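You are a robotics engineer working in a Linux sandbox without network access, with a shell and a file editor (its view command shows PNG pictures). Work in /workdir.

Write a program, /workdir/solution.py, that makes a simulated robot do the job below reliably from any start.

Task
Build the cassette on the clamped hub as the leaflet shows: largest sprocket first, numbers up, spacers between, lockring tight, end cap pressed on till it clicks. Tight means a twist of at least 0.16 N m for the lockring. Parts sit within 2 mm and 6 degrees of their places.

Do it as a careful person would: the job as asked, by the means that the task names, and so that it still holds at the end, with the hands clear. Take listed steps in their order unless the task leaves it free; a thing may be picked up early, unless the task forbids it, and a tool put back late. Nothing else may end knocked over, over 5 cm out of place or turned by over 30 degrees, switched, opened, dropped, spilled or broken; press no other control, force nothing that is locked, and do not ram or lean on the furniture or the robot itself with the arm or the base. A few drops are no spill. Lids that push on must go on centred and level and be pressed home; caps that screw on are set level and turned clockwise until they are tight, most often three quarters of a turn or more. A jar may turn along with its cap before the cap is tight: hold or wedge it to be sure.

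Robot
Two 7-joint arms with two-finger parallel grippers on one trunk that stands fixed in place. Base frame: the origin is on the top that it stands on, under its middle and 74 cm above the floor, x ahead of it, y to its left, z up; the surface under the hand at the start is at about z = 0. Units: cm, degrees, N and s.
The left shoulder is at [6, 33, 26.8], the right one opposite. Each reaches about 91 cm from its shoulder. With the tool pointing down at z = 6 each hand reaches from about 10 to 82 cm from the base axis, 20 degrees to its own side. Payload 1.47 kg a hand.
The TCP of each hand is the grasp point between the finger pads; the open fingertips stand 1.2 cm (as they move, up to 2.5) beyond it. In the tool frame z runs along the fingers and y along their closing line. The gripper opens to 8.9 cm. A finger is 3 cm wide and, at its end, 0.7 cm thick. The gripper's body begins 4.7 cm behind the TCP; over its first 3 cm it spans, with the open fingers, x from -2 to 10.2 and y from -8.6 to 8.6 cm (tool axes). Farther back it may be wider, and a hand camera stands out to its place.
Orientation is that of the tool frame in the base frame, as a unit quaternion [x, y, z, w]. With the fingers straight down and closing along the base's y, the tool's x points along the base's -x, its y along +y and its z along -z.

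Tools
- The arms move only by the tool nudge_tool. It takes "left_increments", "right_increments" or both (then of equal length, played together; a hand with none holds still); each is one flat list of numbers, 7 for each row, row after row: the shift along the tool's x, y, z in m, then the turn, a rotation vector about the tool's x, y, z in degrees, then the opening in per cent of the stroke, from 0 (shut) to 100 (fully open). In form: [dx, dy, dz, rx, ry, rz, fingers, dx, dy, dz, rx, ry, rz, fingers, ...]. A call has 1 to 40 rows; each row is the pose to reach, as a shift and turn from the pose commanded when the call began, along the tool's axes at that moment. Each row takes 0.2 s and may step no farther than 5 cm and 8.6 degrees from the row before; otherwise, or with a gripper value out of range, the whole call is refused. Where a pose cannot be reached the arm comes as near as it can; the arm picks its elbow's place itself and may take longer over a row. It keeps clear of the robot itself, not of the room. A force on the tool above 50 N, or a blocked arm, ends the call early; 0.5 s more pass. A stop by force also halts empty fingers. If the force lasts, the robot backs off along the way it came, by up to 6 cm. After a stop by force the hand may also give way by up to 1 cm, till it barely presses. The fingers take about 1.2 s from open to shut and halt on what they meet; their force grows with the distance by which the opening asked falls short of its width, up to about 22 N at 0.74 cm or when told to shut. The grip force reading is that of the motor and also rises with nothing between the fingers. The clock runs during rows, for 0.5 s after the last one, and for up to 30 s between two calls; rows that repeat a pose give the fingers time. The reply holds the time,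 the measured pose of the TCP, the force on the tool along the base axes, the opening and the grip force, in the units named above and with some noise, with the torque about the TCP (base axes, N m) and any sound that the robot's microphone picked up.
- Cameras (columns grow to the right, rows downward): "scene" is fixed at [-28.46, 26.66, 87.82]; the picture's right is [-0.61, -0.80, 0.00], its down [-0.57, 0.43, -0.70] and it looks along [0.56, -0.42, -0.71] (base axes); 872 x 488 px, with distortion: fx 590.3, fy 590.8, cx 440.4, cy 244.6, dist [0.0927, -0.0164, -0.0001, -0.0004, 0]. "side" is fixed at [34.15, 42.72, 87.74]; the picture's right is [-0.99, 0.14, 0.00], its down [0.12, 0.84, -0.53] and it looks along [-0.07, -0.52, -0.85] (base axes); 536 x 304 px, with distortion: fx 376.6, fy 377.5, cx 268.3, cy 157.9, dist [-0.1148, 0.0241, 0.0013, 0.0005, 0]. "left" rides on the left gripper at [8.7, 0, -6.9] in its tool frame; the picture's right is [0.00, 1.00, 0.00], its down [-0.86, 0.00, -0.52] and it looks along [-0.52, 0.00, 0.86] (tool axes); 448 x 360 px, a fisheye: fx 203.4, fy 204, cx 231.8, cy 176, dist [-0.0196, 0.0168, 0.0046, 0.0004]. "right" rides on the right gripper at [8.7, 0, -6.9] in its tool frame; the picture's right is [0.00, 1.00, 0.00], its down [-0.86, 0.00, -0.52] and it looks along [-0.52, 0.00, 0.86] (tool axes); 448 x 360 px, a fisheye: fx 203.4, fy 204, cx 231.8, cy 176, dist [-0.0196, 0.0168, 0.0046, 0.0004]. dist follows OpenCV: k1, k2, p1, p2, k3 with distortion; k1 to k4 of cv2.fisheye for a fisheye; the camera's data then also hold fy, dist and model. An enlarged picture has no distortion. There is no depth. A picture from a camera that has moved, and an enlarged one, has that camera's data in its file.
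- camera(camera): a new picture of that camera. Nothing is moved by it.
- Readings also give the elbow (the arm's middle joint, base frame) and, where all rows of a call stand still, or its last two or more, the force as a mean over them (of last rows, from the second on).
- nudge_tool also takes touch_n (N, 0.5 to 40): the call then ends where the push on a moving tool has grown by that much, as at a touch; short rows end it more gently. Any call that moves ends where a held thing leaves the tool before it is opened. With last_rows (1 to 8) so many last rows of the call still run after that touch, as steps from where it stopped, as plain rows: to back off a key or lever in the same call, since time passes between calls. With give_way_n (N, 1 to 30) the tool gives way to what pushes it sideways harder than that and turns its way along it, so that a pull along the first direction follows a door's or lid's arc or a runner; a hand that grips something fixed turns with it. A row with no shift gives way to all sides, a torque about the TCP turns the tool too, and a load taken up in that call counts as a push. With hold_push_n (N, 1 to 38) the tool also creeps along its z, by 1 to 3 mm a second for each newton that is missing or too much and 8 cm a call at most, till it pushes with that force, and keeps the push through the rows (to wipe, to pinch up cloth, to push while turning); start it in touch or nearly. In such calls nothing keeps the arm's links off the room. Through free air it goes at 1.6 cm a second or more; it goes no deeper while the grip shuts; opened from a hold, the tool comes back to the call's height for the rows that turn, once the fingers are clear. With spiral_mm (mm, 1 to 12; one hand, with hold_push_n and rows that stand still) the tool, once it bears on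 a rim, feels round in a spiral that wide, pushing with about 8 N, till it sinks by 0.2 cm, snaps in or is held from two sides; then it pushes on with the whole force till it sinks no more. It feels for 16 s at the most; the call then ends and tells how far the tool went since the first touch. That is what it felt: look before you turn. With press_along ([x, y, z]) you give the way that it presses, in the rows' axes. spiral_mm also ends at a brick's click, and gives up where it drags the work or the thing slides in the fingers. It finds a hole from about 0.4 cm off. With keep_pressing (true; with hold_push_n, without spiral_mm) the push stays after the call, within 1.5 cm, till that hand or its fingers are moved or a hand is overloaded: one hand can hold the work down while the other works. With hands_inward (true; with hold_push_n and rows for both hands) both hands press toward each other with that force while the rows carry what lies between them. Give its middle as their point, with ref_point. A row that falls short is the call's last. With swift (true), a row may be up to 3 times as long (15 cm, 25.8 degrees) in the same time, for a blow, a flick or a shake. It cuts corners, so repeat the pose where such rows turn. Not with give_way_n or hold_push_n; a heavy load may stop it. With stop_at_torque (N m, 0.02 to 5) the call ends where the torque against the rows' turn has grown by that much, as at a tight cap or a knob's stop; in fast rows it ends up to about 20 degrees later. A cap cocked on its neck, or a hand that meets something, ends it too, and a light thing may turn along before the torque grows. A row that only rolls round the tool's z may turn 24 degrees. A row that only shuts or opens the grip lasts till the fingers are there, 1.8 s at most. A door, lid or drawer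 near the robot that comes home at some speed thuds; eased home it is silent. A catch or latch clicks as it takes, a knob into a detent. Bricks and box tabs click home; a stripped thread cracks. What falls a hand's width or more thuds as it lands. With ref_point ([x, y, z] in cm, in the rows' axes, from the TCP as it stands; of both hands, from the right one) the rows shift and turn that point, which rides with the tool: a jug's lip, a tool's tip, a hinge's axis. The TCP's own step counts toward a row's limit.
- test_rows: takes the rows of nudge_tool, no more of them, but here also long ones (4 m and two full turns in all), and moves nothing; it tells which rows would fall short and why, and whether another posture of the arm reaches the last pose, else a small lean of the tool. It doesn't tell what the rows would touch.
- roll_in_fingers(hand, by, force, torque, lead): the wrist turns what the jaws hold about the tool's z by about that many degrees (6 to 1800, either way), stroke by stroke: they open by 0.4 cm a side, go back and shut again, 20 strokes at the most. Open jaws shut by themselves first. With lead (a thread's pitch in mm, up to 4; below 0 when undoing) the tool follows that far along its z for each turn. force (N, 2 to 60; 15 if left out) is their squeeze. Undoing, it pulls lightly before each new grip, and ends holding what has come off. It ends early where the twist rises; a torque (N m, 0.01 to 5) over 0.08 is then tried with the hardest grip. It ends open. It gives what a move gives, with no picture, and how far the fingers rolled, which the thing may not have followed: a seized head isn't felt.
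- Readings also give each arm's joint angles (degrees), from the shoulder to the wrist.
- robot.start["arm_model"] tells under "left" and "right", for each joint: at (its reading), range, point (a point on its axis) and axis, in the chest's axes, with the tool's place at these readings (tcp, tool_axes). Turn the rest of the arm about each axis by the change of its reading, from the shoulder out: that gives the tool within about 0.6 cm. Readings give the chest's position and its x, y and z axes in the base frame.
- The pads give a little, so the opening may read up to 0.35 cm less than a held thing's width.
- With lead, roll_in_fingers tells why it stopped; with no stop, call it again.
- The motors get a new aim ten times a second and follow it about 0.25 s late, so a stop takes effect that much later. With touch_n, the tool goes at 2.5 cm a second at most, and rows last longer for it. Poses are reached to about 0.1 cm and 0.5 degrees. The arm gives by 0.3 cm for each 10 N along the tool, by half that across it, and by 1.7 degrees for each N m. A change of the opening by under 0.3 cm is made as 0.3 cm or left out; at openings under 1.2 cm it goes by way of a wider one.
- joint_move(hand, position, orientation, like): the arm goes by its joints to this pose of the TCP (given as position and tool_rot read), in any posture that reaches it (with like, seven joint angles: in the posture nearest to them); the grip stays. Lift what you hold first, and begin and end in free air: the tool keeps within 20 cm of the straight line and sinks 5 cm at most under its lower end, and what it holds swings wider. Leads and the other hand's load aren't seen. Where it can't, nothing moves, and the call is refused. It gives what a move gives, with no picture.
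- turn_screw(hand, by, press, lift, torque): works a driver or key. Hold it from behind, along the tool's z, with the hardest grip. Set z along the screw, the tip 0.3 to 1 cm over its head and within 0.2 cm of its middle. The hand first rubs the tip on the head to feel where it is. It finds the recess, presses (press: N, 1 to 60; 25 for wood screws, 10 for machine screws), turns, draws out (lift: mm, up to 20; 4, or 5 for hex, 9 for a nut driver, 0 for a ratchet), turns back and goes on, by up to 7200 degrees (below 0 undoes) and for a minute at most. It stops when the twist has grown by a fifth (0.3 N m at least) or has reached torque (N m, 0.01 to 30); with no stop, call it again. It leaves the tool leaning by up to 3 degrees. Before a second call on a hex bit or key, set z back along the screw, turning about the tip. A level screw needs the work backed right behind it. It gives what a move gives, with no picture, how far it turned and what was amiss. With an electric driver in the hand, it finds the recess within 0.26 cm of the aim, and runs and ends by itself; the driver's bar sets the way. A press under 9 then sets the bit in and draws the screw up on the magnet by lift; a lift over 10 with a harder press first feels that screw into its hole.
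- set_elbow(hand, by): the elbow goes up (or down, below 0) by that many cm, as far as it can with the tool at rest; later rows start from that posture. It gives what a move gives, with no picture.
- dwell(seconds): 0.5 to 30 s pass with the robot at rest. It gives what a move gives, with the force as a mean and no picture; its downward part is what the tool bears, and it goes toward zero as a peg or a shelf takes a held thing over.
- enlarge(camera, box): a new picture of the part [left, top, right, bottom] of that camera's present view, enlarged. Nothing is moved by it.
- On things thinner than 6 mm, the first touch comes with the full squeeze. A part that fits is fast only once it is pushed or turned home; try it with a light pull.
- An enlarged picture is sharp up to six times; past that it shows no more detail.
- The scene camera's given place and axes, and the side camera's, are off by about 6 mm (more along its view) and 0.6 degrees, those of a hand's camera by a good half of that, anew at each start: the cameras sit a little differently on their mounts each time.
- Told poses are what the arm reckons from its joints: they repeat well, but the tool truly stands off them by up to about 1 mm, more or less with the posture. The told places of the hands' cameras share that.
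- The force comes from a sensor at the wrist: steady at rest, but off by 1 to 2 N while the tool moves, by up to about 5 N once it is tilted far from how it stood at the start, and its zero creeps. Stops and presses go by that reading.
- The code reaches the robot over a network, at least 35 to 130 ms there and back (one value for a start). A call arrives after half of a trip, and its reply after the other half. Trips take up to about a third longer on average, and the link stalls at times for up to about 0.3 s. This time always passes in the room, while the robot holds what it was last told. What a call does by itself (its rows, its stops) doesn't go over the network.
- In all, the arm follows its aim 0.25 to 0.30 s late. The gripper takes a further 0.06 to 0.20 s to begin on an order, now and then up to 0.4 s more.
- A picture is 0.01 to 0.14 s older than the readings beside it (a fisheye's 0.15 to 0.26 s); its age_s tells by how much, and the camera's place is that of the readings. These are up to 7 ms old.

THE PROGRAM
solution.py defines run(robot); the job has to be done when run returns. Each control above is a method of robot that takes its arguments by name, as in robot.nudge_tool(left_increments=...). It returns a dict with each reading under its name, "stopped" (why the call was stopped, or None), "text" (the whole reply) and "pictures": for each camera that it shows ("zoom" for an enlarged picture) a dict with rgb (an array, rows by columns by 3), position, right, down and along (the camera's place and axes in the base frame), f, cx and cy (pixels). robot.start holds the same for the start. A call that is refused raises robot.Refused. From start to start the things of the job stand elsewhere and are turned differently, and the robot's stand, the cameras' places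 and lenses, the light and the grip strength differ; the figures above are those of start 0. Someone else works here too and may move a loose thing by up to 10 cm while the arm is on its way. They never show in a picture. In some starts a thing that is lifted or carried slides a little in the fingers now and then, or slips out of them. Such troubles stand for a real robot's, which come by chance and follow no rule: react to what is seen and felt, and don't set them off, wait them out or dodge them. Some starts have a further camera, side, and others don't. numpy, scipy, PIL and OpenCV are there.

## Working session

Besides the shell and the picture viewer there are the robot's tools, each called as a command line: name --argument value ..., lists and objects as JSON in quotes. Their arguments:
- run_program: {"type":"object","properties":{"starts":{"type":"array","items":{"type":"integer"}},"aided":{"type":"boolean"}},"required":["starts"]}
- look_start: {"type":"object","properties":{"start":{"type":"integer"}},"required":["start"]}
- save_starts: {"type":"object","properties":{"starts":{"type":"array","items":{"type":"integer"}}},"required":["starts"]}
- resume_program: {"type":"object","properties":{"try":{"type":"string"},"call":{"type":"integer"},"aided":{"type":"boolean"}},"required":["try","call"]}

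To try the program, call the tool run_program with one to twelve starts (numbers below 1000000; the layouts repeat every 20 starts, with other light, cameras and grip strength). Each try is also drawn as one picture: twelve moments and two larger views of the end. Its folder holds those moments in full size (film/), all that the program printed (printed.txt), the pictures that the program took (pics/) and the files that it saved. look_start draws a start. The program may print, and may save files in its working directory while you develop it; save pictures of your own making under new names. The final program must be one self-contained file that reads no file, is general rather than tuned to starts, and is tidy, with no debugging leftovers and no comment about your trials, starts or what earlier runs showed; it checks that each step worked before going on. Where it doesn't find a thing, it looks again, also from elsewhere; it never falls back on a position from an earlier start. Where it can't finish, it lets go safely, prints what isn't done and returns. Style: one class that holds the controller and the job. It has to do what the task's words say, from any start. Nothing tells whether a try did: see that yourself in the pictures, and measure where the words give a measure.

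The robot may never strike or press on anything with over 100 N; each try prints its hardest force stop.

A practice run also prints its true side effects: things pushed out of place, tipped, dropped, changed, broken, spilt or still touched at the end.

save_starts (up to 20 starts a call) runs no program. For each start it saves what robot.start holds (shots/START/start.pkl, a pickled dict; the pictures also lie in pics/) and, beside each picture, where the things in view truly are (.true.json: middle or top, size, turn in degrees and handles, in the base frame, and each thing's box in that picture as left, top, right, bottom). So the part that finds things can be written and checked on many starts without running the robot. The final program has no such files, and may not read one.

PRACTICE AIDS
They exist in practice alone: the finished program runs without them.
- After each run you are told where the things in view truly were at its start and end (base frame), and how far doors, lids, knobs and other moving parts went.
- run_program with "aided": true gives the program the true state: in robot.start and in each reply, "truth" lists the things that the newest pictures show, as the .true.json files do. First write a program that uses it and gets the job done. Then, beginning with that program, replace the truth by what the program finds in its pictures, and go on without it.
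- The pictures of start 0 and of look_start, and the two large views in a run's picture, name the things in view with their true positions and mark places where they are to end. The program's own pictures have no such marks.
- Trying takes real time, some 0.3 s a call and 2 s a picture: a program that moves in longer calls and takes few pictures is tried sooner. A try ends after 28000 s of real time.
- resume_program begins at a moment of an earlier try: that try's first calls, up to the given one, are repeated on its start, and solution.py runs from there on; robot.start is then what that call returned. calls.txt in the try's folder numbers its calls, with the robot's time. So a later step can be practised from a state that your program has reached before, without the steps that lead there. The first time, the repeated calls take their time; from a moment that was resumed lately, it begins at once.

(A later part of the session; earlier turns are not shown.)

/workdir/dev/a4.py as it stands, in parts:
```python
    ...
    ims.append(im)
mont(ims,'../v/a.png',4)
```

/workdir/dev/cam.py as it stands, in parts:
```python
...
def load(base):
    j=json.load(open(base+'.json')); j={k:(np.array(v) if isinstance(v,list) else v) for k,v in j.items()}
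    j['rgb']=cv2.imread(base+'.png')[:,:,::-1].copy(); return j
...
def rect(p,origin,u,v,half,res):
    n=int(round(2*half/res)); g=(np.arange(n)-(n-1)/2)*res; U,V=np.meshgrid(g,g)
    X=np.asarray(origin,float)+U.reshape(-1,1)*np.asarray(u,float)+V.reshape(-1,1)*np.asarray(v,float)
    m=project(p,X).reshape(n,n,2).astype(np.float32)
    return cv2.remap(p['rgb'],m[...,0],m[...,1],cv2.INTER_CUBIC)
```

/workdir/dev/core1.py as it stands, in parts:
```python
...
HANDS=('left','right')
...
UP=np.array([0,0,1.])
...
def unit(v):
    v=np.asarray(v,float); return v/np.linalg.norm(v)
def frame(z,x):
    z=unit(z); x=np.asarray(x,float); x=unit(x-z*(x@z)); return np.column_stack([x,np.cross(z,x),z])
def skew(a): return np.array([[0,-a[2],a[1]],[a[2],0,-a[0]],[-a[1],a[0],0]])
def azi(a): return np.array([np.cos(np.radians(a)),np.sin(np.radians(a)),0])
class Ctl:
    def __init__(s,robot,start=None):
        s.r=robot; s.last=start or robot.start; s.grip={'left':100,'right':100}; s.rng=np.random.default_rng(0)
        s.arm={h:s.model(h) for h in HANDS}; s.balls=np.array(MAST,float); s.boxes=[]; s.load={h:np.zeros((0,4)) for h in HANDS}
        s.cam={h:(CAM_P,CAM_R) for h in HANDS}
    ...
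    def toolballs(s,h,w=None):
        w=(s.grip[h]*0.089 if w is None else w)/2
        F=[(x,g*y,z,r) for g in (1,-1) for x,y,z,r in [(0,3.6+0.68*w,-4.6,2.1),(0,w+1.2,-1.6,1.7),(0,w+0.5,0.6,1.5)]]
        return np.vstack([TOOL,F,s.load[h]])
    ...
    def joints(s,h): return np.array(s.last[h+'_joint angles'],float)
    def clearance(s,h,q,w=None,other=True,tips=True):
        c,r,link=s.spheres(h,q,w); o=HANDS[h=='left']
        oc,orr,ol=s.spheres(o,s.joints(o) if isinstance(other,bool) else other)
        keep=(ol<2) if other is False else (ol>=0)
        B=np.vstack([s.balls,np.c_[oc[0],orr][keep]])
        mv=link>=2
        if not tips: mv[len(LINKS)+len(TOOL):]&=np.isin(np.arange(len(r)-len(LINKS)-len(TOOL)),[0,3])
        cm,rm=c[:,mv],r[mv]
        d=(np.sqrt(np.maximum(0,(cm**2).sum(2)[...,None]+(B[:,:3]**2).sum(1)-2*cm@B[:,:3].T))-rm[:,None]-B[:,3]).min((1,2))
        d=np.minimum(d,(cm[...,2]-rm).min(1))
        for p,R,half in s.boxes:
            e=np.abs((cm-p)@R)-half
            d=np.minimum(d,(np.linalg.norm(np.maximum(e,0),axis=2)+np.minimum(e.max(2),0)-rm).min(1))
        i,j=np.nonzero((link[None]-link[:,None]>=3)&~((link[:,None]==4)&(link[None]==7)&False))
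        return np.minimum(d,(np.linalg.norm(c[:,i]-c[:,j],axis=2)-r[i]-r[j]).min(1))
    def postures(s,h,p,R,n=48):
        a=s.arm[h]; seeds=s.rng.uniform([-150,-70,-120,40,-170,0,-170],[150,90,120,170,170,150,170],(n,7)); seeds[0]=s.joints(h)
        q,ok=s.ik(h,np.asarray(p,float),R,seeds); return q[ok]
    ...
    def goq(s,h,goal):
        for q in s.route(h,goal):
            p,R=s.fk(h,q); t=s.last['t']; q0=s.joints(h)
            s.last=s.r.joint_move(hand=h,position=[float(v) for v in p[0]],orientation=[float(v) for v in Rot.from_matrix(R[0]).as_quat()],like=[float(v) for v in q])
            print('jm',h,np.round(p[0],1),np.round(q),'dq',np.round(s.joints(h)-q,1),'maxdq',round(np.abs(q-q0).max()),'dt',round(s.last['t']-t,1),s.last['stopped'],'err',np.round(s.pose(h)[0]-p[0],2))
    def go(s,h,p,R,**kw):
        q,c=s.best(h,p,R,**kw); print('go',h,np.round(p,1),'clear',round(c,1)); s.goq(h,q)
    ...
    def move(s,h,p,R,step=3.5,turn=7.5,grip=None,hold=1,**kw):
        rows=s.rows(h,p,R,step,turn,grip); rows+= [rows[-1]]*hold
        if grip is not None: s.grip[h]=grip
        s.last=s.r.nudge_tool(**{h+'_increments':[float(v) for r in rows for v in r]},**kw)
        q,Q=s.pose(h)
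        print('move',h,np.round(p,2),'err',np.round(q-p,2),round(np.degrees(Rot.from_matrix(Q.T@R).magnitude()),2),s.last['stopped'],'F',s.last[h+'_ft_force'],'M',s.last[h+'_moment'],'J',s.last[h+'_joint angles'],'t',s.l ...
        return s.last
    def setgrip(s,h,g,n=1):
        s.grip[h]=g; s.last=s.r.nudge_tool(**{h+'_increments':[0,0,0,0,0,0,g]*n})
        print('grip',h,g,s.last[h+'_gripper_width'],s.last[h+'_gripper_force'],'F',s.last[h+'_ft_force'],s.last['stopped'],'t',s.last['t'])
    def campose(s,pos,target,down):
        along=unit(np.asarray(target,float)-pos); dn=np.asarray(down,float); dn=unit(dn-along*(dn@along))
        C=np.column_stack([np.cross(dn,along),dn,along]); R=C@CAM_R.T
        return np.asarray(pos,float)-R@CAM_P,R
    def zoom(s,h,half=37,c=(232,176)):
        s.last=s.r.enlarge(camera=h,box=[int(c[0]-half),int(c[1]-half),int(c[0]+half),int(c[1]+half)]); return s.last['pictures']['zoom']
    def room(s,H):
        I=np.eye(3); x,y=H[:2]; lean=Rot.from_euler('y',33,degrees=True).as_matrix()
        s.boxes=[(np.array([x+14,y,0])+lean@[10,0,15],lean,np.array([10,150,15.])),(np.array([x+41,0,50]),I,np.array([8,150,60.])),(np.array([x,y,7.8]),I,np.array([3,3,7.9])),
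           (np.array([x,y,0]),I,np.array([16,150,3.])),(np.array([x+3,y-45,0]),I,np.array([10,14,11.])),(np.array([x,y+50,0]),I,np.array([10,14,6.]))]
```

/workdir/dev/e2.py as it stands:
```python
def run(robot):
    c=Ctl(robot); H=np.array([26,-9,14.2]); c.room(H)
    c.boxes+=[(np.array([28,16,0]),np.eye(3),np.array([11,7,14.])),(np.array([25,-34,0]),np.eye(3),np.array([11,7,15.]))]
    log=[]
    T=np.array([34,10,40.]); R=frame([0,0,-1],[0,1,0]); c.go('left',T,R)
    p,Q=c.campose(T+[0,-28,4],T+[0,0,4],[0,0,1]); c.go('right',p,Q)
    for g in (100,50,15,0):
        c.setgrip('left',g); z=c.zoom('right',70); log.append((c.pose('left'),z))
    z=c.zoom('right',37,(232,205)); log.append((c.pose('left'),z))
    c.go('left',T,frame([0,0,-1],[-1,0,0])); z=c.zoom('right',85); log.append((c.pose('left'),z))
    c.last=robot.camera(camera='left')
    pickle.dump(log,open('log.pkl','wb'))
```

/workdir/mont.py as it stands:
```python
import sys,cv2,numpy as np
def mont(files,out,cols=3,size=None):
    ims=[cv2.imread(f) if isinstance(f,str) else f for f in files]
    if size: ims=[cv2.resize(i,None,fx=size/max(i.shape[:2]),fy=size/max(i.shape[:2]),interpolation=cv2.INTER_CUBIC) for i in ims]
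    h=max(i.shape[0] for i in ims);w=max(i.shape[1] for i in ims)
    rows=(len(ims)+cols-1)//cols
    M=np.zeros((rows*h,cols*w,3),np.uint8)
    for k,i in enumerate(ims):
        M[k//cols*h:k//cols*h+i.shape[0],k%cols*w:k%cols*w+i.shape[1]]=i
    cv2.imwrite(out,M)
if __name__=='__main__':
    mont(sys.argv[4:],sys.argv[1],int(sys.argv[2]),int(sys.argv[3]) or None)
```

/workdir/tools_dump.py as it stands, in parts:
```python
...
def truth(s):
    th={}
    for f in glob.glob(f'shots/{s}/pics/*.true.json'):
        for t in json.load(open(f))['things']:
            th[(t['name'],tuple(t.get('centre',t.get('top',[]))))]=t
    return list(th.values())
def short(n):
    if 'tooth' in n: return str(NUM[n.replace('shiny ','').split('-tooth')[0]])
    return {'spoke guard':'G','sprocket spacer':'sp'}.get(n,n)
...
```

run_program --starts '[0]'

```text
start 0: the program crashed; ended at 8 s after 4 calls; force stops 0; side effects: none; picture: runs/005_start0/film.png
truly, at the start (base frame, cm): spoke guard middle [35.2, -34.0, 7.7], turned -90.0 degrees; shiny thirty-two-tooth sprocket middle [37.6, 15.8, 7.3], turned -90.0 degrees; sprocket spacer middle [12.4, 4.3, 2.7], turned -90.0 degrees; shiny twenty-eight-tooth sprocket middle [30.3, -34.0, 6.5], turned -90.0 degrees; sprocket spacer middle [11.9, -20.6, 2.7], turned -93.0 degrees; shiny twenty-five-tooth sprocket middle [27.9, 15.8, 5.9], turned -90.0 degrees; sprocket spacer middle [18.8, 4.2, 2.7], turned -90.0 degrees; shiny twenty-two-tooth sprocket middle [32.7, 15.8, 5.3], turned -90.0 degrees; sprocket spacer middle [18.3, -20.9, 2.7], turned -93.0 degrees; shiny twenty-tooth sprocket middle [20.6, -34.0, 4.9], turned -90.0 degrees; sprocket spacer middle [25.2, 4.2, 2.7], turned -90.0 degrees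; shiny eighteen-tooth sprocket middle [23.1, 15.7, 4.5], turned -90.0 degrees; sprocket spacer middle [24.7, -21.2, 2.7], turned -93.0 degrees; shiny sixteen-tooth sprocket middle [25.4, -34.0, 4.1], turned -90.0 degrees; sprocket spacer middle [31.6, 4.2, 2.7], turned -90.0 degrees; shiny fourteen-tooth sprocket middle [18.2, 15.7, 3.7], turned -90.0 degrees
truly, at the end (base frame, cm): spoke guard middle [35.2, -34.0, 7.7], turned -90.0 degrees; shiny thirty-two-tooth sprocket middle [37.6, 15.8, 7.3], turned -90.0 degrees; sprocket spacer middle [12.4, 4.3, 2.7], turned -90.0 degrees; shiny twenty-eight-tooth sprocket middle [30.3, -34.0, 6.5], turned -90.0 degrees; sprocket spacer middle [11.9, -20.6, 2.7], turned -93.0 degrees; shiny twenty-five-tooth sprocket middle [27.9, 15.8, 5.9], turned -90.0 degrees; sprocket spacer middle [18.8, 4.2, 2.7], turned -90.0 degrees; shiny twenty-two-tooth sprocket middle [32.7, 15.8, 5.3], turned -90.0 degrees; sprocket spacer middle [18.3, -20.9, 2.7], turned -93.0 degrees; shiny twenty-tooth sprocket middle [20.6, -34.0, 4.9], turned -90.0 degrees; sprocket spacer middle [25.2, 4.2, 2.7], turned -90.0 degrees; shiny eighteen-tooth sprocket middle [23.1, 15.7, 4.5], turned -90.0 degrees; sprocket spacer middle [24.7, -21.2, 2.7], turned -93.0 degrees; shiny sixteen-tooth sprocket middle [25.4, -34.0, 4.1], turned -90.0 degrees; sprocket spacer middle [31.6, 4.2, 2.7], turned -90.0 degrees; shiny fourteen-tooth sprocket middle [18.2, 15.7, 3.7], turned -90.0 degrees
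go left [34. 10. 40.] clear 8.9
jm left [34. 10. 40.] [-35. -39.  47. 107.  28. 101. 100.] dq [ 2.1  1.4 -0.6  0.2 -1.2 -0.8  1. ] maxdq 224 dt 5.2 None err [ 0.03  0.03 -0.05]
go right [34.  -7.6 47.9] clear 7.4
jm right [34.  -7.6 47.9] [-20. -40.  17. 127.  70.  96.  88.] dq [-2.1 -0.4  1.2 -0.2  0.7  1.2 -0.4] maxdq 59 dt 2.0 None err [ 0.01  0.05 -0.  ]
grip left 100 8.89 0.0 F [-0.1, -0.3, 0.1] None t 8.0
Traceback (most recent call last):
  File "solution.py", line 148, in run
    c.setgrip('left',g); z=c.zoom('right',70); log.append((c.pose('left'),z))
                                                           ~~~~~~^^^^^^^^
  File "solution.py", line 115, in pose
    return np.array(s.last[h+'_position'],float),Rot.from_quat(s.last[h+'_tool_rot']).as_matrix()
                    ~~~~~~^^^^^^^^^^^^^^^
KeyError: 'left_position'
```

```bash
cd /workdir/dev; sed -i "s/s.last=s.r.enlarge(camera=h,box=\(.*\)); return s.last\['pictures'\]\['zoom'\]/return s.r.enlarge(camera=h,box=\1)['pictures']['zoom']/" core1.py; sed -i "s/c.last=robot.camera/robot.camera/" e2.py; grep -n "def zoom" -A1 core1.py; cat core1.py e2.py > ../solution.py
```

```text
135:    def zoom(s,h,half=37,c=(232,176)):
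136-        return s.r.enlarge(camera=h,box=[int(c[0]-half),int(c[1]-half),int(c[0]+half),int(c[1]+half)])['pictures']['zoom']
```

run_program --starts '[0]'

```text
start 0: the program ran to its end; ended at 15 s after 14 calls; force stops 0; side effects: none; picture: runs/006_start0/film.png
truly, at the start (base frame, cm): spoke guard middle [35.2, -34.0, 7.7], turned -90.0 degrees; shiny thirty-two-tooth sprocket middle [37.6, 15.8, 7.3], turned -90.0 degrees; sprocket spacer middle [12.4, 4.3, 2.7], turned -90.0 degrees; shiny twenty-eight-tooth sprocket middle [30.3, -34.0, 6.5], turned -90.0 degrees; sprocket spacer middle [11.9, -20.6, 2.7], turned -93.0 degrees; shiny twenty-five-tooth sprocket middle [27.9, 15.8, 5.9], turned -90.0 degrees; sprocket spacer middle [18.8, 4.2, 2.7], turned -90.0 degrees; shiny twenty-two-tooth sprocket middle [32.7, 15.8, 5.3], turned -90.0 degrees; sprocket spacer middle [18.3, -20.9, 2.7], turned -93.0 degrees; shiny twenty-tooth sprocket middle [20.6, -34.0, 4.9], turned -90.0 degrees; sprocket spacer middle [25.2, 4.2, 2.7], turned -90.0 degrees; shiny eighteen-tooth sprocket middle [23.1, 15.7, 4.5], turned -90.0 degrees; sprocket spacer middle [24.7, -21.2, 2.7], turned -93.0 degrees; shiny sixteen-tooth sprocket middle [25.4, -34.0, 4.1], turned -90.0 degrees; sprocket spacer middle [31.6, 4.2, 2.7], turned -90.0 degrees; shiny fourteen-tooth sprocket middle [18.2, 15.7, 3.7], turned -90.0 degrees
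truly, at the end (base frame, cm): spoke guard middle [35.2, -34.0, 7.7], turned -90.0 degrees; shiny thirty-two-tooth sprocket middle [37.6, 15.8, 7.3], turned -90.0 degrees; sprocket spacer middle [12.4, 4.3, 2.7], turned -90.0 degrees; shiny twenty-eight-tooth sprocket middle [30.3, -34.0, 6.5], turned -90.0 degrees; sprocket spacer middle [11.9, -20.6, 2.7], turned -93.0 degrees; shiny twenty-five-tooth sprocket middle [27.9, 15.8, 5.9], turned -90.0 degrees; sprocket spacer middle [18.8, 4.2, 2.7], turned -90.0 degrees; shiny twenty-two-tooth sprocket middle [32.7, 15.8, 5.3], turned -90.0 degrees; sprocket spacer middle [18.3, -20.9, 2.7], turned -93.0 degrees; shiny twenty-tooth sprocket middle [20.6, -34.0, 4.9], turned -90.0 degrees; sprocket spacer middle [25.2, 4.2, 2.7], turned -90.0 degrees; shiny eighteen-tooth sprocket middle [23.1, 15.7, 4.5], turned -90.0 degrees; sprocket spacer middle [24.7, -21.2, 2.7], turned -93.0 degrees; shiny sixteen-tooth sprocket middle [25.4, -34.0, 4.1], turned -90.0 degrees; sprocket spacer middle [31.6, 4.2, 2.7], turned -90.0 degrees; shiny fourteen-tooth sprocket middle [18.2, 15.7, 3.7], turned -90.0 degrees
go left [34. 10. 40.] clear 8.9
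jm left [34. 10. 40.] [-35. -39.  47. 107.  28. 101. 100.] dq [ 2.1  1.3 -0.7  0.2 -1.1 -0.8  1.1] maxdq 224 dt 5.2 None err [-0.04 -0.04 -0.03]
go right [34.  -7.6 47.9] clear 7.4
jm right [34.  -7.6 47.9] [-20. -40.  17. 127.  70.  96.  88.] dq [-2.1 -0.4  1.1 -0.2  0.7  1.2 -0.5] maxdq 59 dt 2.0 None err [ 0.02  0.02 -0.  ]
grip left 100 8.89 0.0 F [0.0, -0.3, 0.2] None t 8.0
grip left 50 4.39 0.1 F [-0.3, -0.5, 0.1] None t 9.5
grip left 15 1.33 0.0 F [-0.3, -0.5, 0.1] None t 11.0
grip left 0 0.0 17.2 F [-0.2, -0.5, 0.2] None t 12.3
go left [34. 10. 40.] clear 3.3
jm left [34. 10. 40.] [-82. -77.  37. 101.  59. 136. 157.] dq [ 2.1  1.5  1.4  0.2 -1.3 -2.1  1.4] maxdq 56 dt 2.2 None err [ 0.01 -0.05  0.01]
```

```bash
cd /workdir/dev; cat > a5.py <<'E'
from cam import *
import sys; sys.path.insert(0,'..')
from mont import mont
L=pickle.load(open('../runs/006_start0/log.pkl','rb'))
ims=[]
for k,((p,R),z) in enumerate(L):
    if k==4: half=4;o=p+R@[1.5,0,0]; u=R[:,1]; 
    elif k==5: half=12;o=p+R@[0,0,-5]; u=R[:,0]
    else: half=10;o=p+R@[0,0,-5]+R@[-1.5,0,0]; u=R[:,1]
    if k==4: o=p+R@[-1.5,0,0]
    res=2*half/800
    im=rect(z,o,u,R[:,2],half,res)[:,:,::-1]; im=(255*(im/255.)**0.6).astype(np.uint8).copy()
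    oz=(o-p)@R[:,2]
    for g in range(-20,21):
        c=int(round(399.5+g/res)); col=(0,0,255) if g%5==0 else (255,128,0)
        ov=im.copy(); cv2.line(ov,(c,0),(c,800),col,1); r=int(round(399.5+(g-oz)/res)); cv2.line(ov,(0,r),(800,r),col,1); im=cv2.addWeighted(im,.6,ov,.4,0)
        cv2.putText(im,str(g),(c,12),0,.4,(0,0,255)); cv2.putText(im,str(g),(0,r),0,.4,(0,0,255))
    ims.append(im)
mont(ims,'../v/a.png',3)
E
python3 a5.py
```

```text
(no output)
```

View /workdir/v/a.png

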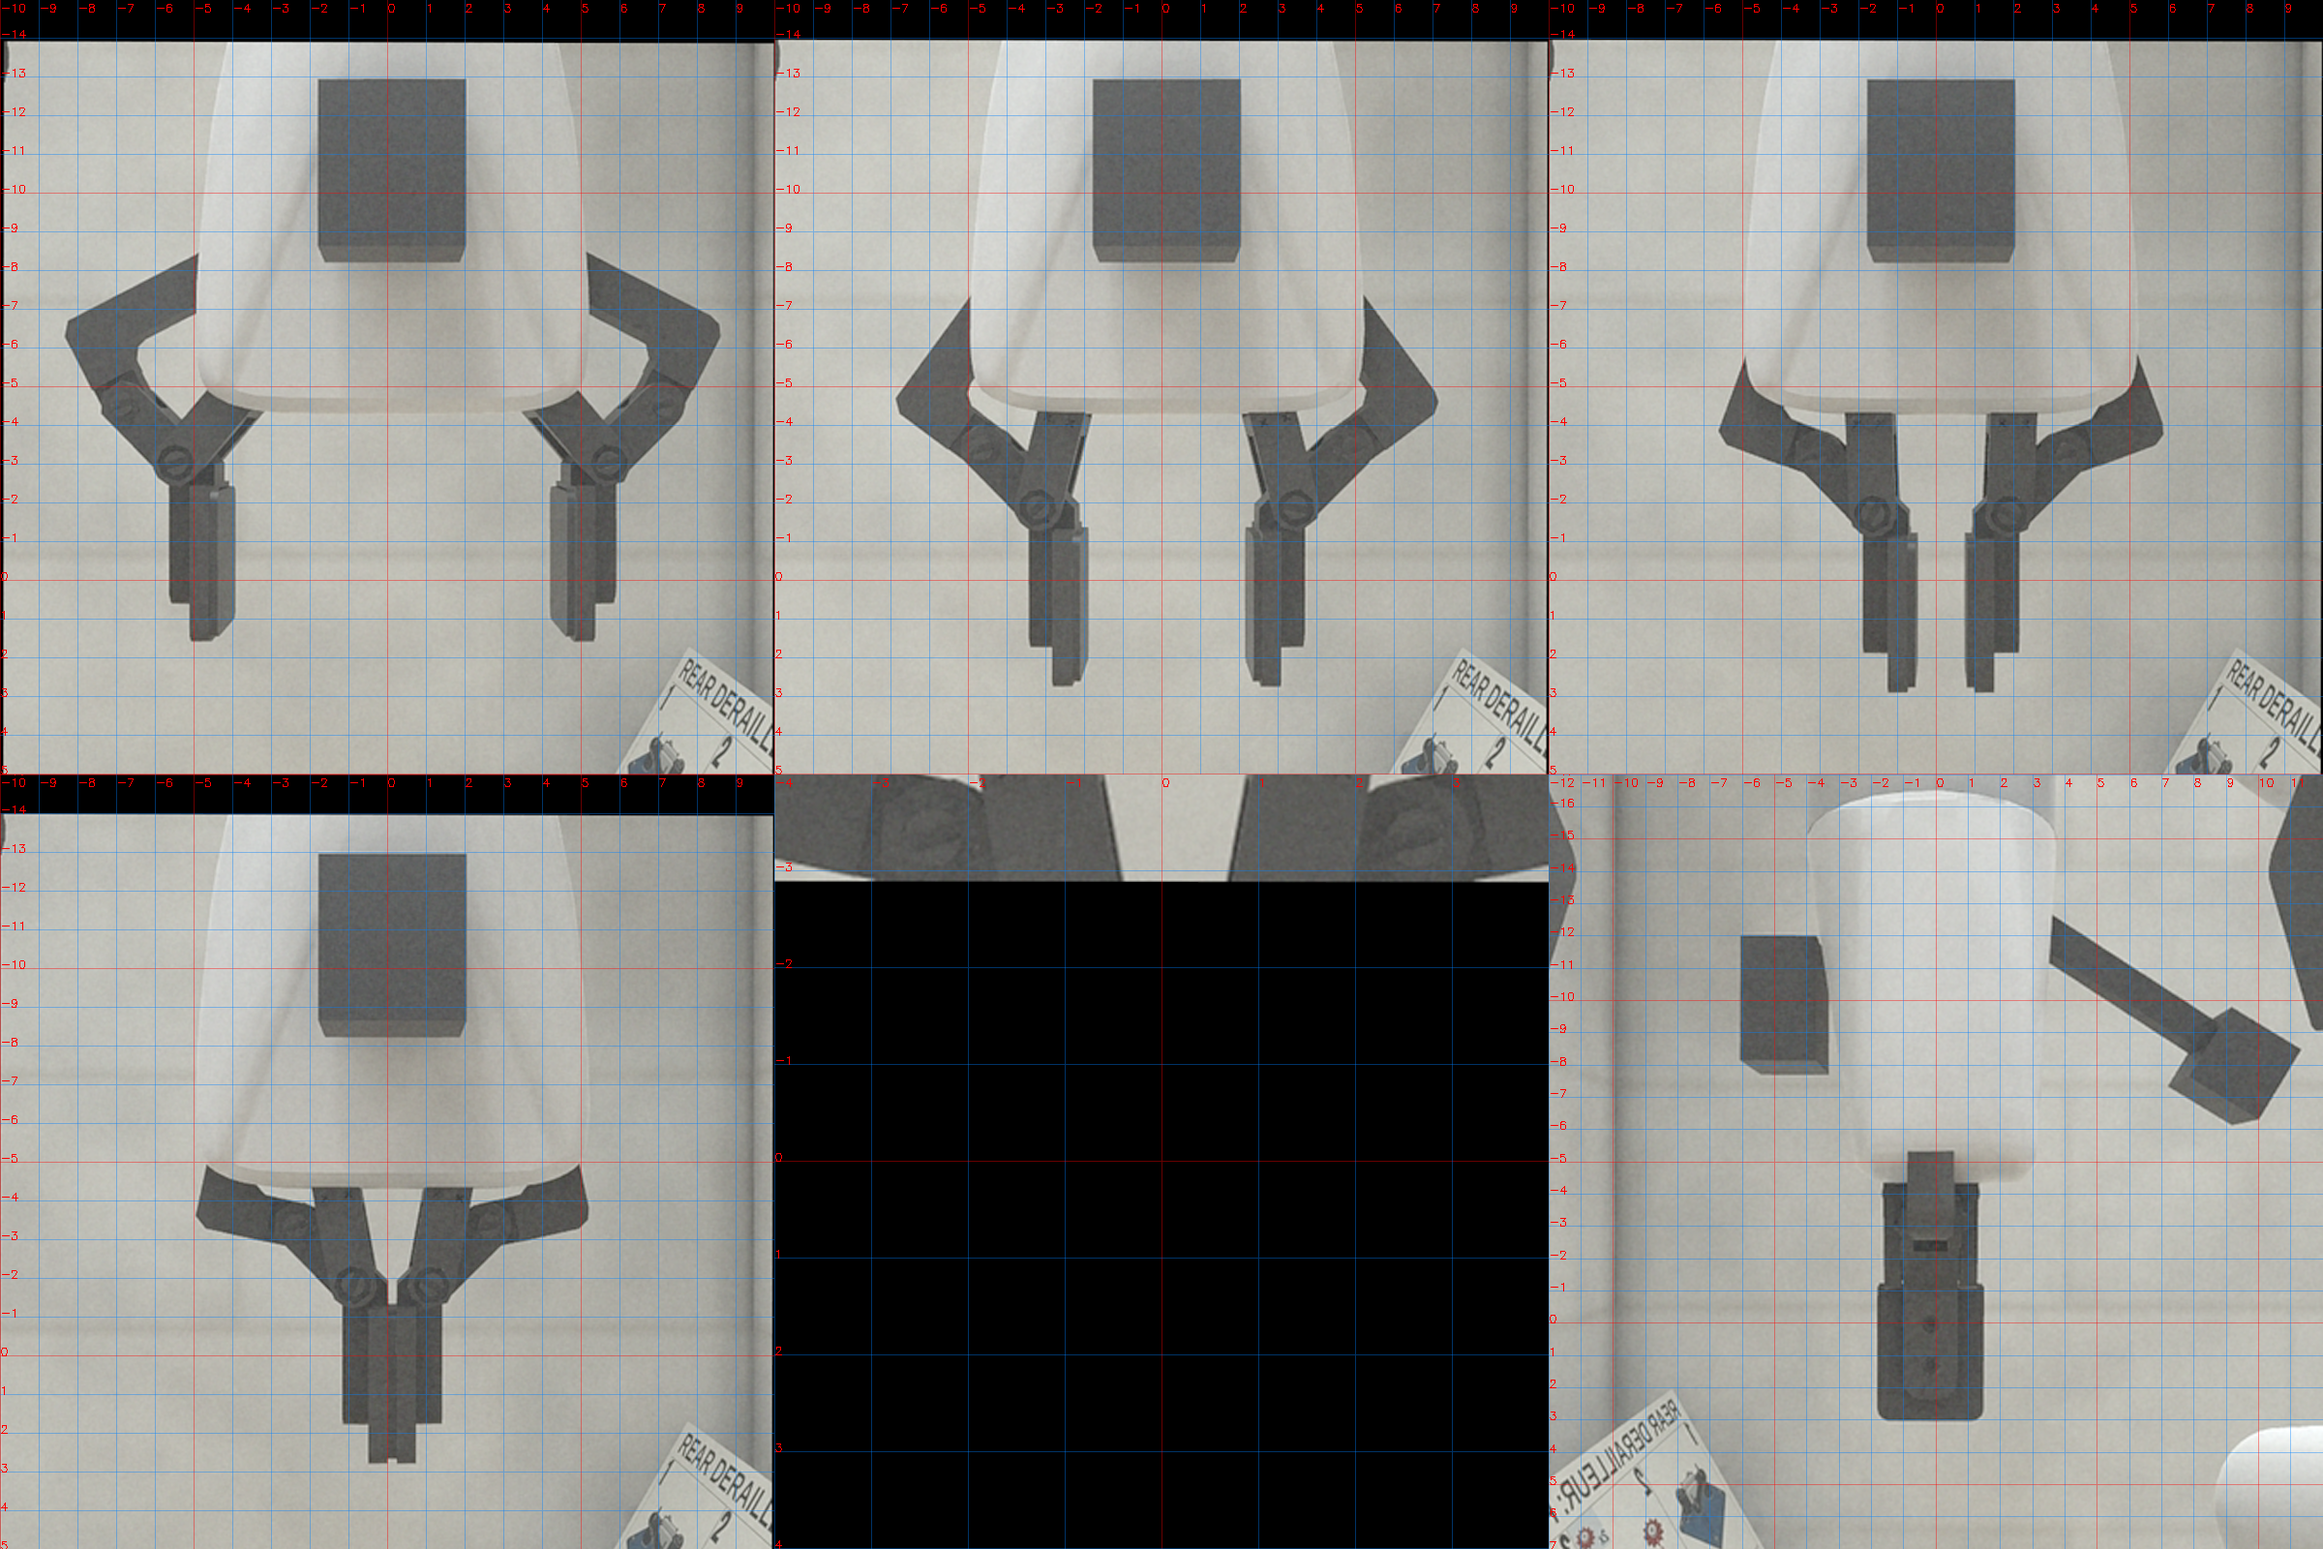

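```bash
cd /workdir/dev; python3 - <<'E'
s=open('core1.py').read()
a=s.index('TOOL=[');b=s.index('MAST=')
s=s[:a]+"TOOL=[(0,0,-15.5,4.3),(0,0,-11.5,4.4),(0,2.2,-7.6,3.3),(0,-2.2,-7.6,3.3),(9.1,0,-8.2,2.1),(5.5,0,-10.5,1.2),(-4.2,0,-10,2.7)]\n"+s[b:]
s=s.replace("F=[(x,g*y,z,r) for g in (1,-1) for x,y,z,r in [(0,3.6+0.68*w,-4.6,2.1),(0,w+1.2,-1.6,1.7),(0,w+0.5,0.6,1.5)]]",
"t=tip(2*w); F=[(x,g*y,z,r) for g in (1,-1) for x,y,z,r in [(0,3.9+0.72*w,-4.3-0.5*w,1.5),(0,w+1.0,t-4.3,1.6),(0,w+0.4,t-1.4,1.5)]]")
s=s.replace("def azi(a)","def tip(w): return np.sqrt(30.25-(w/2-0.89)**2)-2.99\ndef azi(a)")
s=s.replace("s.boxes=[];","s.boxes=[]; s.discs=[];")
s=s.replace("        i,j=np.nonzero(","""        for p,n,rad in s.discs:
            e=cm-p; hh=e@n; rho=np.sqrt(np.maximum((e**2).sum(2)-hh**2,0))
            d=np.minimum(d,(np.hypot(hh,np.maximum(rho-rad,0))-rm).min(1))
        i,j=np.nonzero(""")
s=s.replace("(np.array([x,y,7.8]),I,np.array([3,3,7.9]))","(np.array([x,y,7.8]),I,np.array([1.8,1.8,7.9]))")
open('core1.py','w').write(s)
E
cat > a6.py <<'E'
from core1 import *
import sys,os; sys.path.insert(0,'..'); os.chdir('..')
from tools_dump import truth,short
HUB={0:(26,-9),1:(31,11),2:(26,1),3:(26,-4),4:(36,16),5:(31,-9),6:(36,16),7:(36,16),8:(26,1),9:(31,11),10:(36,6),11:(36,6),12:(36,-4),13:(26,-4),14:(36,16),15:(31,11),16:(36,-14),17:(31,1),18:(36,16),19:(31,-4)}
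def parts(s):
    P={short(t['name']):dict(c=np.array(t['centre']),r=t['size'][0]/2,n=-azi(t['yaw']+90)) for t in truth(s) if short(t['name'])!='sp'}
    c=P['20']['c']+P['20']['n']*4.84; c[2]=3.25; P['12']=dict(c=c,r=2.65,n=P['20']['n'])
    return P
ORDER=['G','32','28','25','22','20','18','16','14','12']
if __name__=='__main__':
  for s in (0,2,4,9,10,16,13):
    st=pickle.load(open(f'shots/{s}/start.pkl','rb'));c=Ctl(None,st);H=np.array([*HUB[s],0.]);c.room(H);P=parts(s)
    print('start',s,H)
    for k,name in enumerate(ORDER):
        if name not in('G','32','20','14','12'): continue
        c.discs=[(P[n]['c'],P[n]['n'],P[n]['r']) for n in ORDER[k+1:]]
        p=P[name]; L=p['r']-min(2,p['r']-1.95)+2.45
        for h in HANDS:
            out=f'  {name:>2} {h:5} place:'
            for a in (100,120,140,160,180,200,220,240,260):
                cl=[]
                for g in (1,-1):
                    z=-azi(a); R=frame(z,np.cross(g*UP,z)); q=c.postures(h,H+[0,0,11.3+0.43*k]-z*L,R,40)
                    cl.append(c.clearance(h,q,w=.5,other=False,tips=False).max() if len(q) else -9)
                out+=f' {a}:{cl[0]:.0f}/{cl[1]:.0f}' if max(cl)>0.5 else ''
            out+=' | pick:'
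            for lam in (-40,-20,0,20,40):
                cl=[]
                for g in (1,-1):
                    z=-(UP*np.cos(np.radians(lam))+np.cross(p['n'],UP)*np.sin(np.radians(lam))); R=frame(z,np.cross(g*p['n'],z)); q=c.postures(h,p['c']-z*L,R,40)
                    cl.append(c.clearance(h,q,w=1.8,other=False,tips=False).max() if len(q) else -9)
                out+=f' {lam}:{cl[0]:.0f}/{cl[1]:.0f}' if max(cl)>0.5 else ''
            print(out)
E
time python3 a6.py
```

```text
start 0 [26. -9.  0.]
   G left  place: 120:2/2 140:1/1 200:3/3 | pick: 20:6/6 40:6/6
   G right place: 120:2/2 140:1/1 180:2/2 200:3/3 | pick: -40:1/5 -20:6/6 0:6/6 20:6/6 40:6/6
  32 left  place: 120:2/2 140:1/1 200:3/3 | pick: -40:6/6 -20:7/7 0:7/7 20:7/7 40:6/5
  32 right place: 120:2/2 140:1/1 180:2/2 200:3/3 | pick: -40:6/6 -20:7/7 0:7/7 20:7/7
  20 left  place: 100:1/1 120:4/4 140:2/2 200:3/3 | pick: 0:3/3 20:4/4 40:5/4
  20 right place: 100:1/1 120:4/4 140:2/2 180:2/-1 200:5/5 | pick: -20:1/-0 0:3/-9 20:4/4 40:5/4
  14 left  place: 100:5/5 120:5/5 140:2/2 180:1/-1 200:3/3 | pick: -40:2/6 -20:7/8 0:8/8 20:5/4
  14 right place: 100:5/5 120:5/5 140:2/2 180:2/2 200:3/2 | pick: -40:2/6 -20:7/8 0:8/8 20:4/4 40:1/-1
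  12 left  place: 100:5/5 120:5/5 140:2/2 180:1/-1 200:3/3 | pick: 40:1/1
  12 right place: 100:5/5 120:5/5 140:3/3 180:2/-1 200:2/0 | pick: 40:1/1
start 2 [26.  1.  0.]
   G left  place: 140:2/-3 220:0/2 | pick: 0:6/6 20:6/6 40:6/6
   G right place: 140:2/1 220:0/3 | pick: -40:1/5 -20:6/6 0:6/6 20:6/6 40:6/6
  32 left  place: 140:2/-2 160:1/1 220:1/2 | pick: -40:3/3 -20:5/5 0:5/5 20:5/5 40:4/4
  32 right place: 140:-0/2 160:1/1 220:1/3 | pick: -40:3/3 -20:5/5 0:5/5
  20 left  place: 160:2/2 200:0/1 220:2/3 | pick: -20:1/2 0:5/5 20:5/5 40:5/4
  20 right place: 100:2/2 140:1/0 160:2/2 200:1/1 220:3/5 | pick: -20:1/-9 0:5/-1 20:5/5 40:5/4
  14 left  place: 140:3/3 160:3/3 200:1/-0 220:3/4 | pick: -40:2/5 -20:7/8 0:5/6 20:4/4
  14 right place: 100:3/3 140:3/2 160:2/2 200:2/2 220:2/3 | pick: -40:2/5 -20:7/8 0:7/7 20:4/4
  12 left  place: 140:3/2 160:3/2 200:1/1 220:3/4 | pick: 0:3/3 20:4/6 40:6/2
  12 right place: 100:3/3 140:2/2 160:2/2 200:2/2 220:1/1 | pick: 0:2/2 20:4/6 40:6/2
start 4 [36. 16.  0.]
   G left  place: 120:1/2 180:3/3 220:2/2 240:3/3 | pick: -20:6/6 0:6/6 20:6/6 40:6/6
   G right place: 180:3/3 220:2/2 240:3/3 | pick: -40:1/5 -20:6/6 0:6/6 20:6/6 40:6/6
  32 left  place: 120:2/1 180:3/3 220:2/2 240:3/3 | pick: -40:7/7 -20:8/8 0:8/8 20:8/8 40:7/5
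  32 right place: 180:3/3 220:2/2 240:3/3 | pick: -40:7/7
  20 left  place: 100:1/1 120:1/1 180:5/5 200:1/1 220:3/3 240:5/5 | pick: -20:1/3 0:5/5 20:5/5 40:5/4
  20 right place: 180:5/5 200:1/1 220:3/3 240:5/5 | pick: -20:1/3 0:5/5 20:5/5 40:5/4
  14 left  place: 100:5/5 120:-0/4 180:6/6 200:2/2 220:4/4 240:5/5 | pick: -40:2/6 -20:7/8 0:7/8 20:7/4 40:3/-1
  14 right place: 180:6/6 200:2/2 220:4/4 240:5/5 | pick: -40:2/6 -20:7/8
  12 left  place: 100:5/5 120:-1/2 180:6/6 200:2/2 220:4/4 240:5/5 | pick: -20:-1/1 0:3/5 20:6/7 40:6/2
  12 right place: 180:6/6 200:2/2 220:4/4 240:5/-1 | pick: -20:-1/1 0:3/5 20:6/7 40:6/2
start 9 [31. 11.  0.]
   G left  place: 120:1/-4 180:3/3 220:2/2 240:3/3 | pick: -20:6/6 0:6/6 20:6/6 40:6/6
   G right place: 160:1/2 180:1/1 220:2/2 240:1/3 | pick: -40:1/5 -20:6/6 0:6/6 20:6/6 40:6/6
  32 left  place: 120:1/-3 180:1/3 220:2/2 240:3/3 | pick: -40:5/5 -20:6/6 0:7/7 20:6/6 40:5/5
  32 right place: 160:2/2 180:1/1 220:2/2 240:3/3 | pick: -40:5/5 -20:6/6
  20 left  place: 100:1/1 120:1/1 160:-1/1 180:1/1 220:3/3 240:4/4 | pick: -20:1/3 0:5/5 20:5/5 40:5/4
  20 right place: 160:2/2 180:2/2 220:3/3 240:4/4 | pick: -20:1/3 0:5/5 20:5/5 40:5/4
  14 left  place: 100:3/2 160:1/0 180:2/4 220:4/4 240:5/5 | pick: -40:2/6 -20:7/7 0:-1/7 20:7/4 40:3/-1
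  14 right place: 160:2/2 180:2/2 220:4/4 240:5/5 | pick: -40:2/6 -20:7/7 0:6/7
  12 left  place: 100:2/3 120:0/1 160:1/1 180:2/4 220:4/4 240:5/5 | pick: -20:0/1 0:3/5 20:6/7 40:6/2
  12 right place: 160:2/2 180:2/2 220:4/4 240:5/3 | pick: -20:0/1 0:3/5 20:6/7 40:6/2
start 10 [36.  6.  0.]
   G left  place: 160:3/3 220:3/3 240:3/3 | pick: 0:6/6 20:6/6 40:6/6
   G right place: 160:3/3 220:3/3 240:3/3 | pick: -40:1/5 -20:6/6 0:6/6 20:6/6 40:6/6
  32 left  place: 160:3/3 220:3/3 240:3/3 | pick: -40:4/6 -20:7/8 0:8/8 20:8/8 40:7/5
  32 right place: 160:3/3 220:3/3 240:3/3 | pick: -40:4/6 -20:7/8 0:8/8
  20 left  place: 100:4/4 120:1/1 160:5/5 220:5/5 240:5/5 | pick: -20:1/2 0:4/4 20:5/5 40:5/4
  20 right place: 120:1/1 160:5/5 220:5/5 240:5/5 | pick: -20:1/2 0:4/4 20:5/5 40:5/4
  14 left  place: 100:5/5 120:3/1 160:5/5 180:1/1 200:1/1 220:5/5 240:5/5 | pick: -40:2/6 -20:6/6 0:-3/4 20:3/3 40:4/2
  14 right place: 120:2/2 160:5/5 180:1/1 200:1/1 220:5/5 240:5/5 | pick: -40:2/6 -20:6/6 0:4/4
  12 left  place: 100:5/5 120:0/1 160:5/5 180:2/2 200:1/1 220:5/5 240:5/5 | pick: 0:3/3 20:5/6 40:6/2
  12 right place: 120:2/2 160:5/5 180:2/2 200:1/1 220:5/5 240:5/5 | pick: 0:3/3 20:5/6 40:6/2
start 16 [ 36. -14.   0.]
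   G left  place: 120:1/2 140:3/3 180:3/3 | pick: 20:6/6 40:6/4
   G right place: 120:1/2 140:3/3 180:3/3 | pick: -40:1/5 -20:6/6 0:6/6 20:6/6 40:6/4
  32 left  place: 120:2/2 140:3/3 180:3/3 | pick: -40:7/7 -20:8/8 0:8/8 20:8/8 40:7/5
  32 right place: 120:2/2 140:3/3 180:3/3 | pick: -40:7/7 -20:8/8 0:8/8 20:8/8
  20 left  place: 100:1/1 120:3/3 140:4/4 180:5/5 | pick: 20:5/5 40:5/4
  20 right place: 100:1/1 120:3/3 140:4/4 180:5/5 240:1/-0 | pick: -20:2/2 0:5/5 20:5/5 40:5/4
  14 left  place: 100:5/5 120:5/5 140:5/5 180:6/6 | pick: -40:2/6 -20:7/8 0:8/8 20:7/4 40:3/-1
  14 right place: 100:5/5 120:5/5 140:5/5 180:6/6 | pick: -40:2/6 -20:7/8 0:8/8 20:7/4 40:3/-1
  12 left  place: 100:5/5 120:5/5 140:5/5 160:1/1 180:6/6 | pick: 20:4/4 40:4/2
  12 right place: 100:5/5 120:5/5 140:5/5 160:1/1 180:6/6 | pick: -40:2/2 -20:3/3 20:4/3 40:4/2
start 13 [26. -4.  0.]
   G left  place: 140:2/0 200:0/2 | pick: 0:6/6 20:6/6 40:6/6
   G right place: 140:2/0 200:0/2 | pick: -40:1/5 -20:6/6 0:6/6 20:6/6 40:6/6
  32 left  place: 140:2/1 200:1/2 | pick: -40:6/6 -20:7/7 0:8/8 20:8/8 40:7/5
  32 right place: 140:2/1 200:1/2 | pick: -40:6/6 -20:7/7 0:8/8 20:8/8
  20 left  place: 100:1/1 120:2/1 140:4/4 200:3/4 | pick: 0:5/5 20:5/5 40:5/4
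  20 right place: 100:1/1 120:2/2 140:4/4 200:3/4 | pick: -20:1/-9 0:5/-2 20:5/5 40:5/4
  14 left  place: 100:-1/2 120:2/2 140:3/3 200:4/4 | pick: -40:2/6 -20:7/8 0:7/5 20:2/2
  14 right place: 100:5/5 120:2/2 140:5/5 200:3/5 | pick: -40:2/6 -20:7/8 0:7/5 20:2/2
  12 left  place: 100:2/4 120:2/1 140:5/4 200:4/4 | pick: 0:2/2 20:4/4 40:5/2
  12 right place: 100:5/5 120:2/2 140:5/5 200:5/4 | pick: 0:1/2 20:2/-2 40:5/2
real	0m26.247s
user	0m26.307s
sys	0m0.080s
```

```bash
cd /workdir/dev; cat > ex.py <<'E'
NUM={'thirty-two':32,'twenty-eight':28,'twenty-five':25,'twenty-two':22,'twenty':20,'eighteen':18,'sixteen':16,'fourteen':14}
def short(n):
    if 'tooth' in n: return str(NUM[n.replace('shiny ','').split('-tooth')[0]])
    return {'spoke guard':'G','sprocket spacer':'sp'}.get(n,n)
P0={'G':([35.2,-34,7.7],7.1),'32':([37.6,15.8,7.3],6.7),'28':([30.3,-34,6.5],5.85),'25':([27.9,15.8,5.9],5.25),'22':([32.7,15.8,5.3],4.65),'20':([20.6,-34,4.9],4.25),'18':([23.1,15.7,4.5],3.85),'16':([25.4,-34,4.1],3.45),'14':([18.2,15.7,3.7],3.05),'12':([15.8,-34,3.25],2.65)}
ORDER=list(P0)
class Ex(Ctl):
    def setup(s,k):
        s.H=np.array([26,-9,0.]); s.room(s.H); s.discs=[(np.array(P0[n][0]),np.array([1.,0,0]),P0[n][1]) for n in ORDER[k:]]
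        for h in HANDS: s.grip[h]=round(s.last[h+'_gripper_width']/0.0889) if s.last[h+'_gripper_width']>0.4 else 0
    def view(s,h,T,dist,off=(0,0,0)):
        best=None
        for a in range(0,360,20):
            p,R=s.campose(np.asarray(T)+unit(UP+off)*dist,T,azi(a))
            try: q,c=s.best(h,p,R)
            except RuntimeError: continue
            sc=min(c,5)*60-np.linalg.norm(q-s.joints(h))*.5
            if best is None or sc>best[0]: best=(sc,q,c,a)
        print('view',best[2:]); s.goq(h,best[1])
    def park(s,h):
        s.go(h,[28,40 if h=='left' else -40,40],frame([0,0,-1],[-1,0,0]))
    def pick(s,h,name,g,lam=0,d=None):
        C,r=P0[name]; C=np.array(C); n=np.array([-1.,0,0]); d=d or min(2,r-1.95); L=r-d+2.45
        z=-(UP*np.cos(np.radians(lam))+np.cross(n,UP)*np.sin(np.radians(lam))); R=frame(z,np.cross(g*n,z))
        s.setgrip(h,20); s.go(h,C-z*(L+5),R); s.move(h,C-z*L,R,step=1.5); s.setgrip(h,0)
        s.discs=[x for x in s.discs if np.linalg.norm(x[0]-C)>.1]
        s.move(h,C-z*L+[0,0,3],R,step=1); s.move(h,C-z*L+[0,0,16],R)
        a=np.radians(np.arange(0,360,30)); s.load[h]=np.c_[np.sin(a)*(r-1),0*a,L+np.cos(a)*(r-1),0*a+1.2]
        return L
    def level(s,a,g,L,z):
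        zz=-azi(a); return s.H+[0,0,z]-zz*L,frame(zz,np.cross(g*UP,zz))
    def truth(s):
        for t in s.last.get('truth',[]):
            if np.hypot(*(np.array(t['centre'][:2])-s.H[:2]))<8: print('   T',short(t['name']),t['centre'],t['yaw'],t['tilt'],t['foot_top_z'])
    def fixed(s,cam,X,half):
        P=s.r.start['pictures'][cam] if cam in s.r.start.get('pictures',{}) else None
        u={'scene':(404,283),'side':(271,143)}[cam]
        s.r.enlarge(camera=cam,box=[u[0]-half,u[1]-half,u[0]+half,u[1]+half])
E
cat > e3.py <<'E'
def run(robot):
    c=Ex(robot); c.setup(0)
    c.park('left')
    L=c.pick('right','G',1)
    p,R=c.level(200,1,L,19); c.go('right',p,R); c.truth()
    c.view('left',c.H+[0,0,14.2],19)
    p,R=c.level(200,1,L,14.7); c.move('right',p,R,step=1); c.zoom('left',37); c.truth()
    p,R=c.level(200,1,L,11); c.move('right',p,R,step=.3,touch_n=4); c.zoom('left',85); c.truth()
E
cat core1.py ex.py e3.py > ../solution.py
```

```text
(no output)
```

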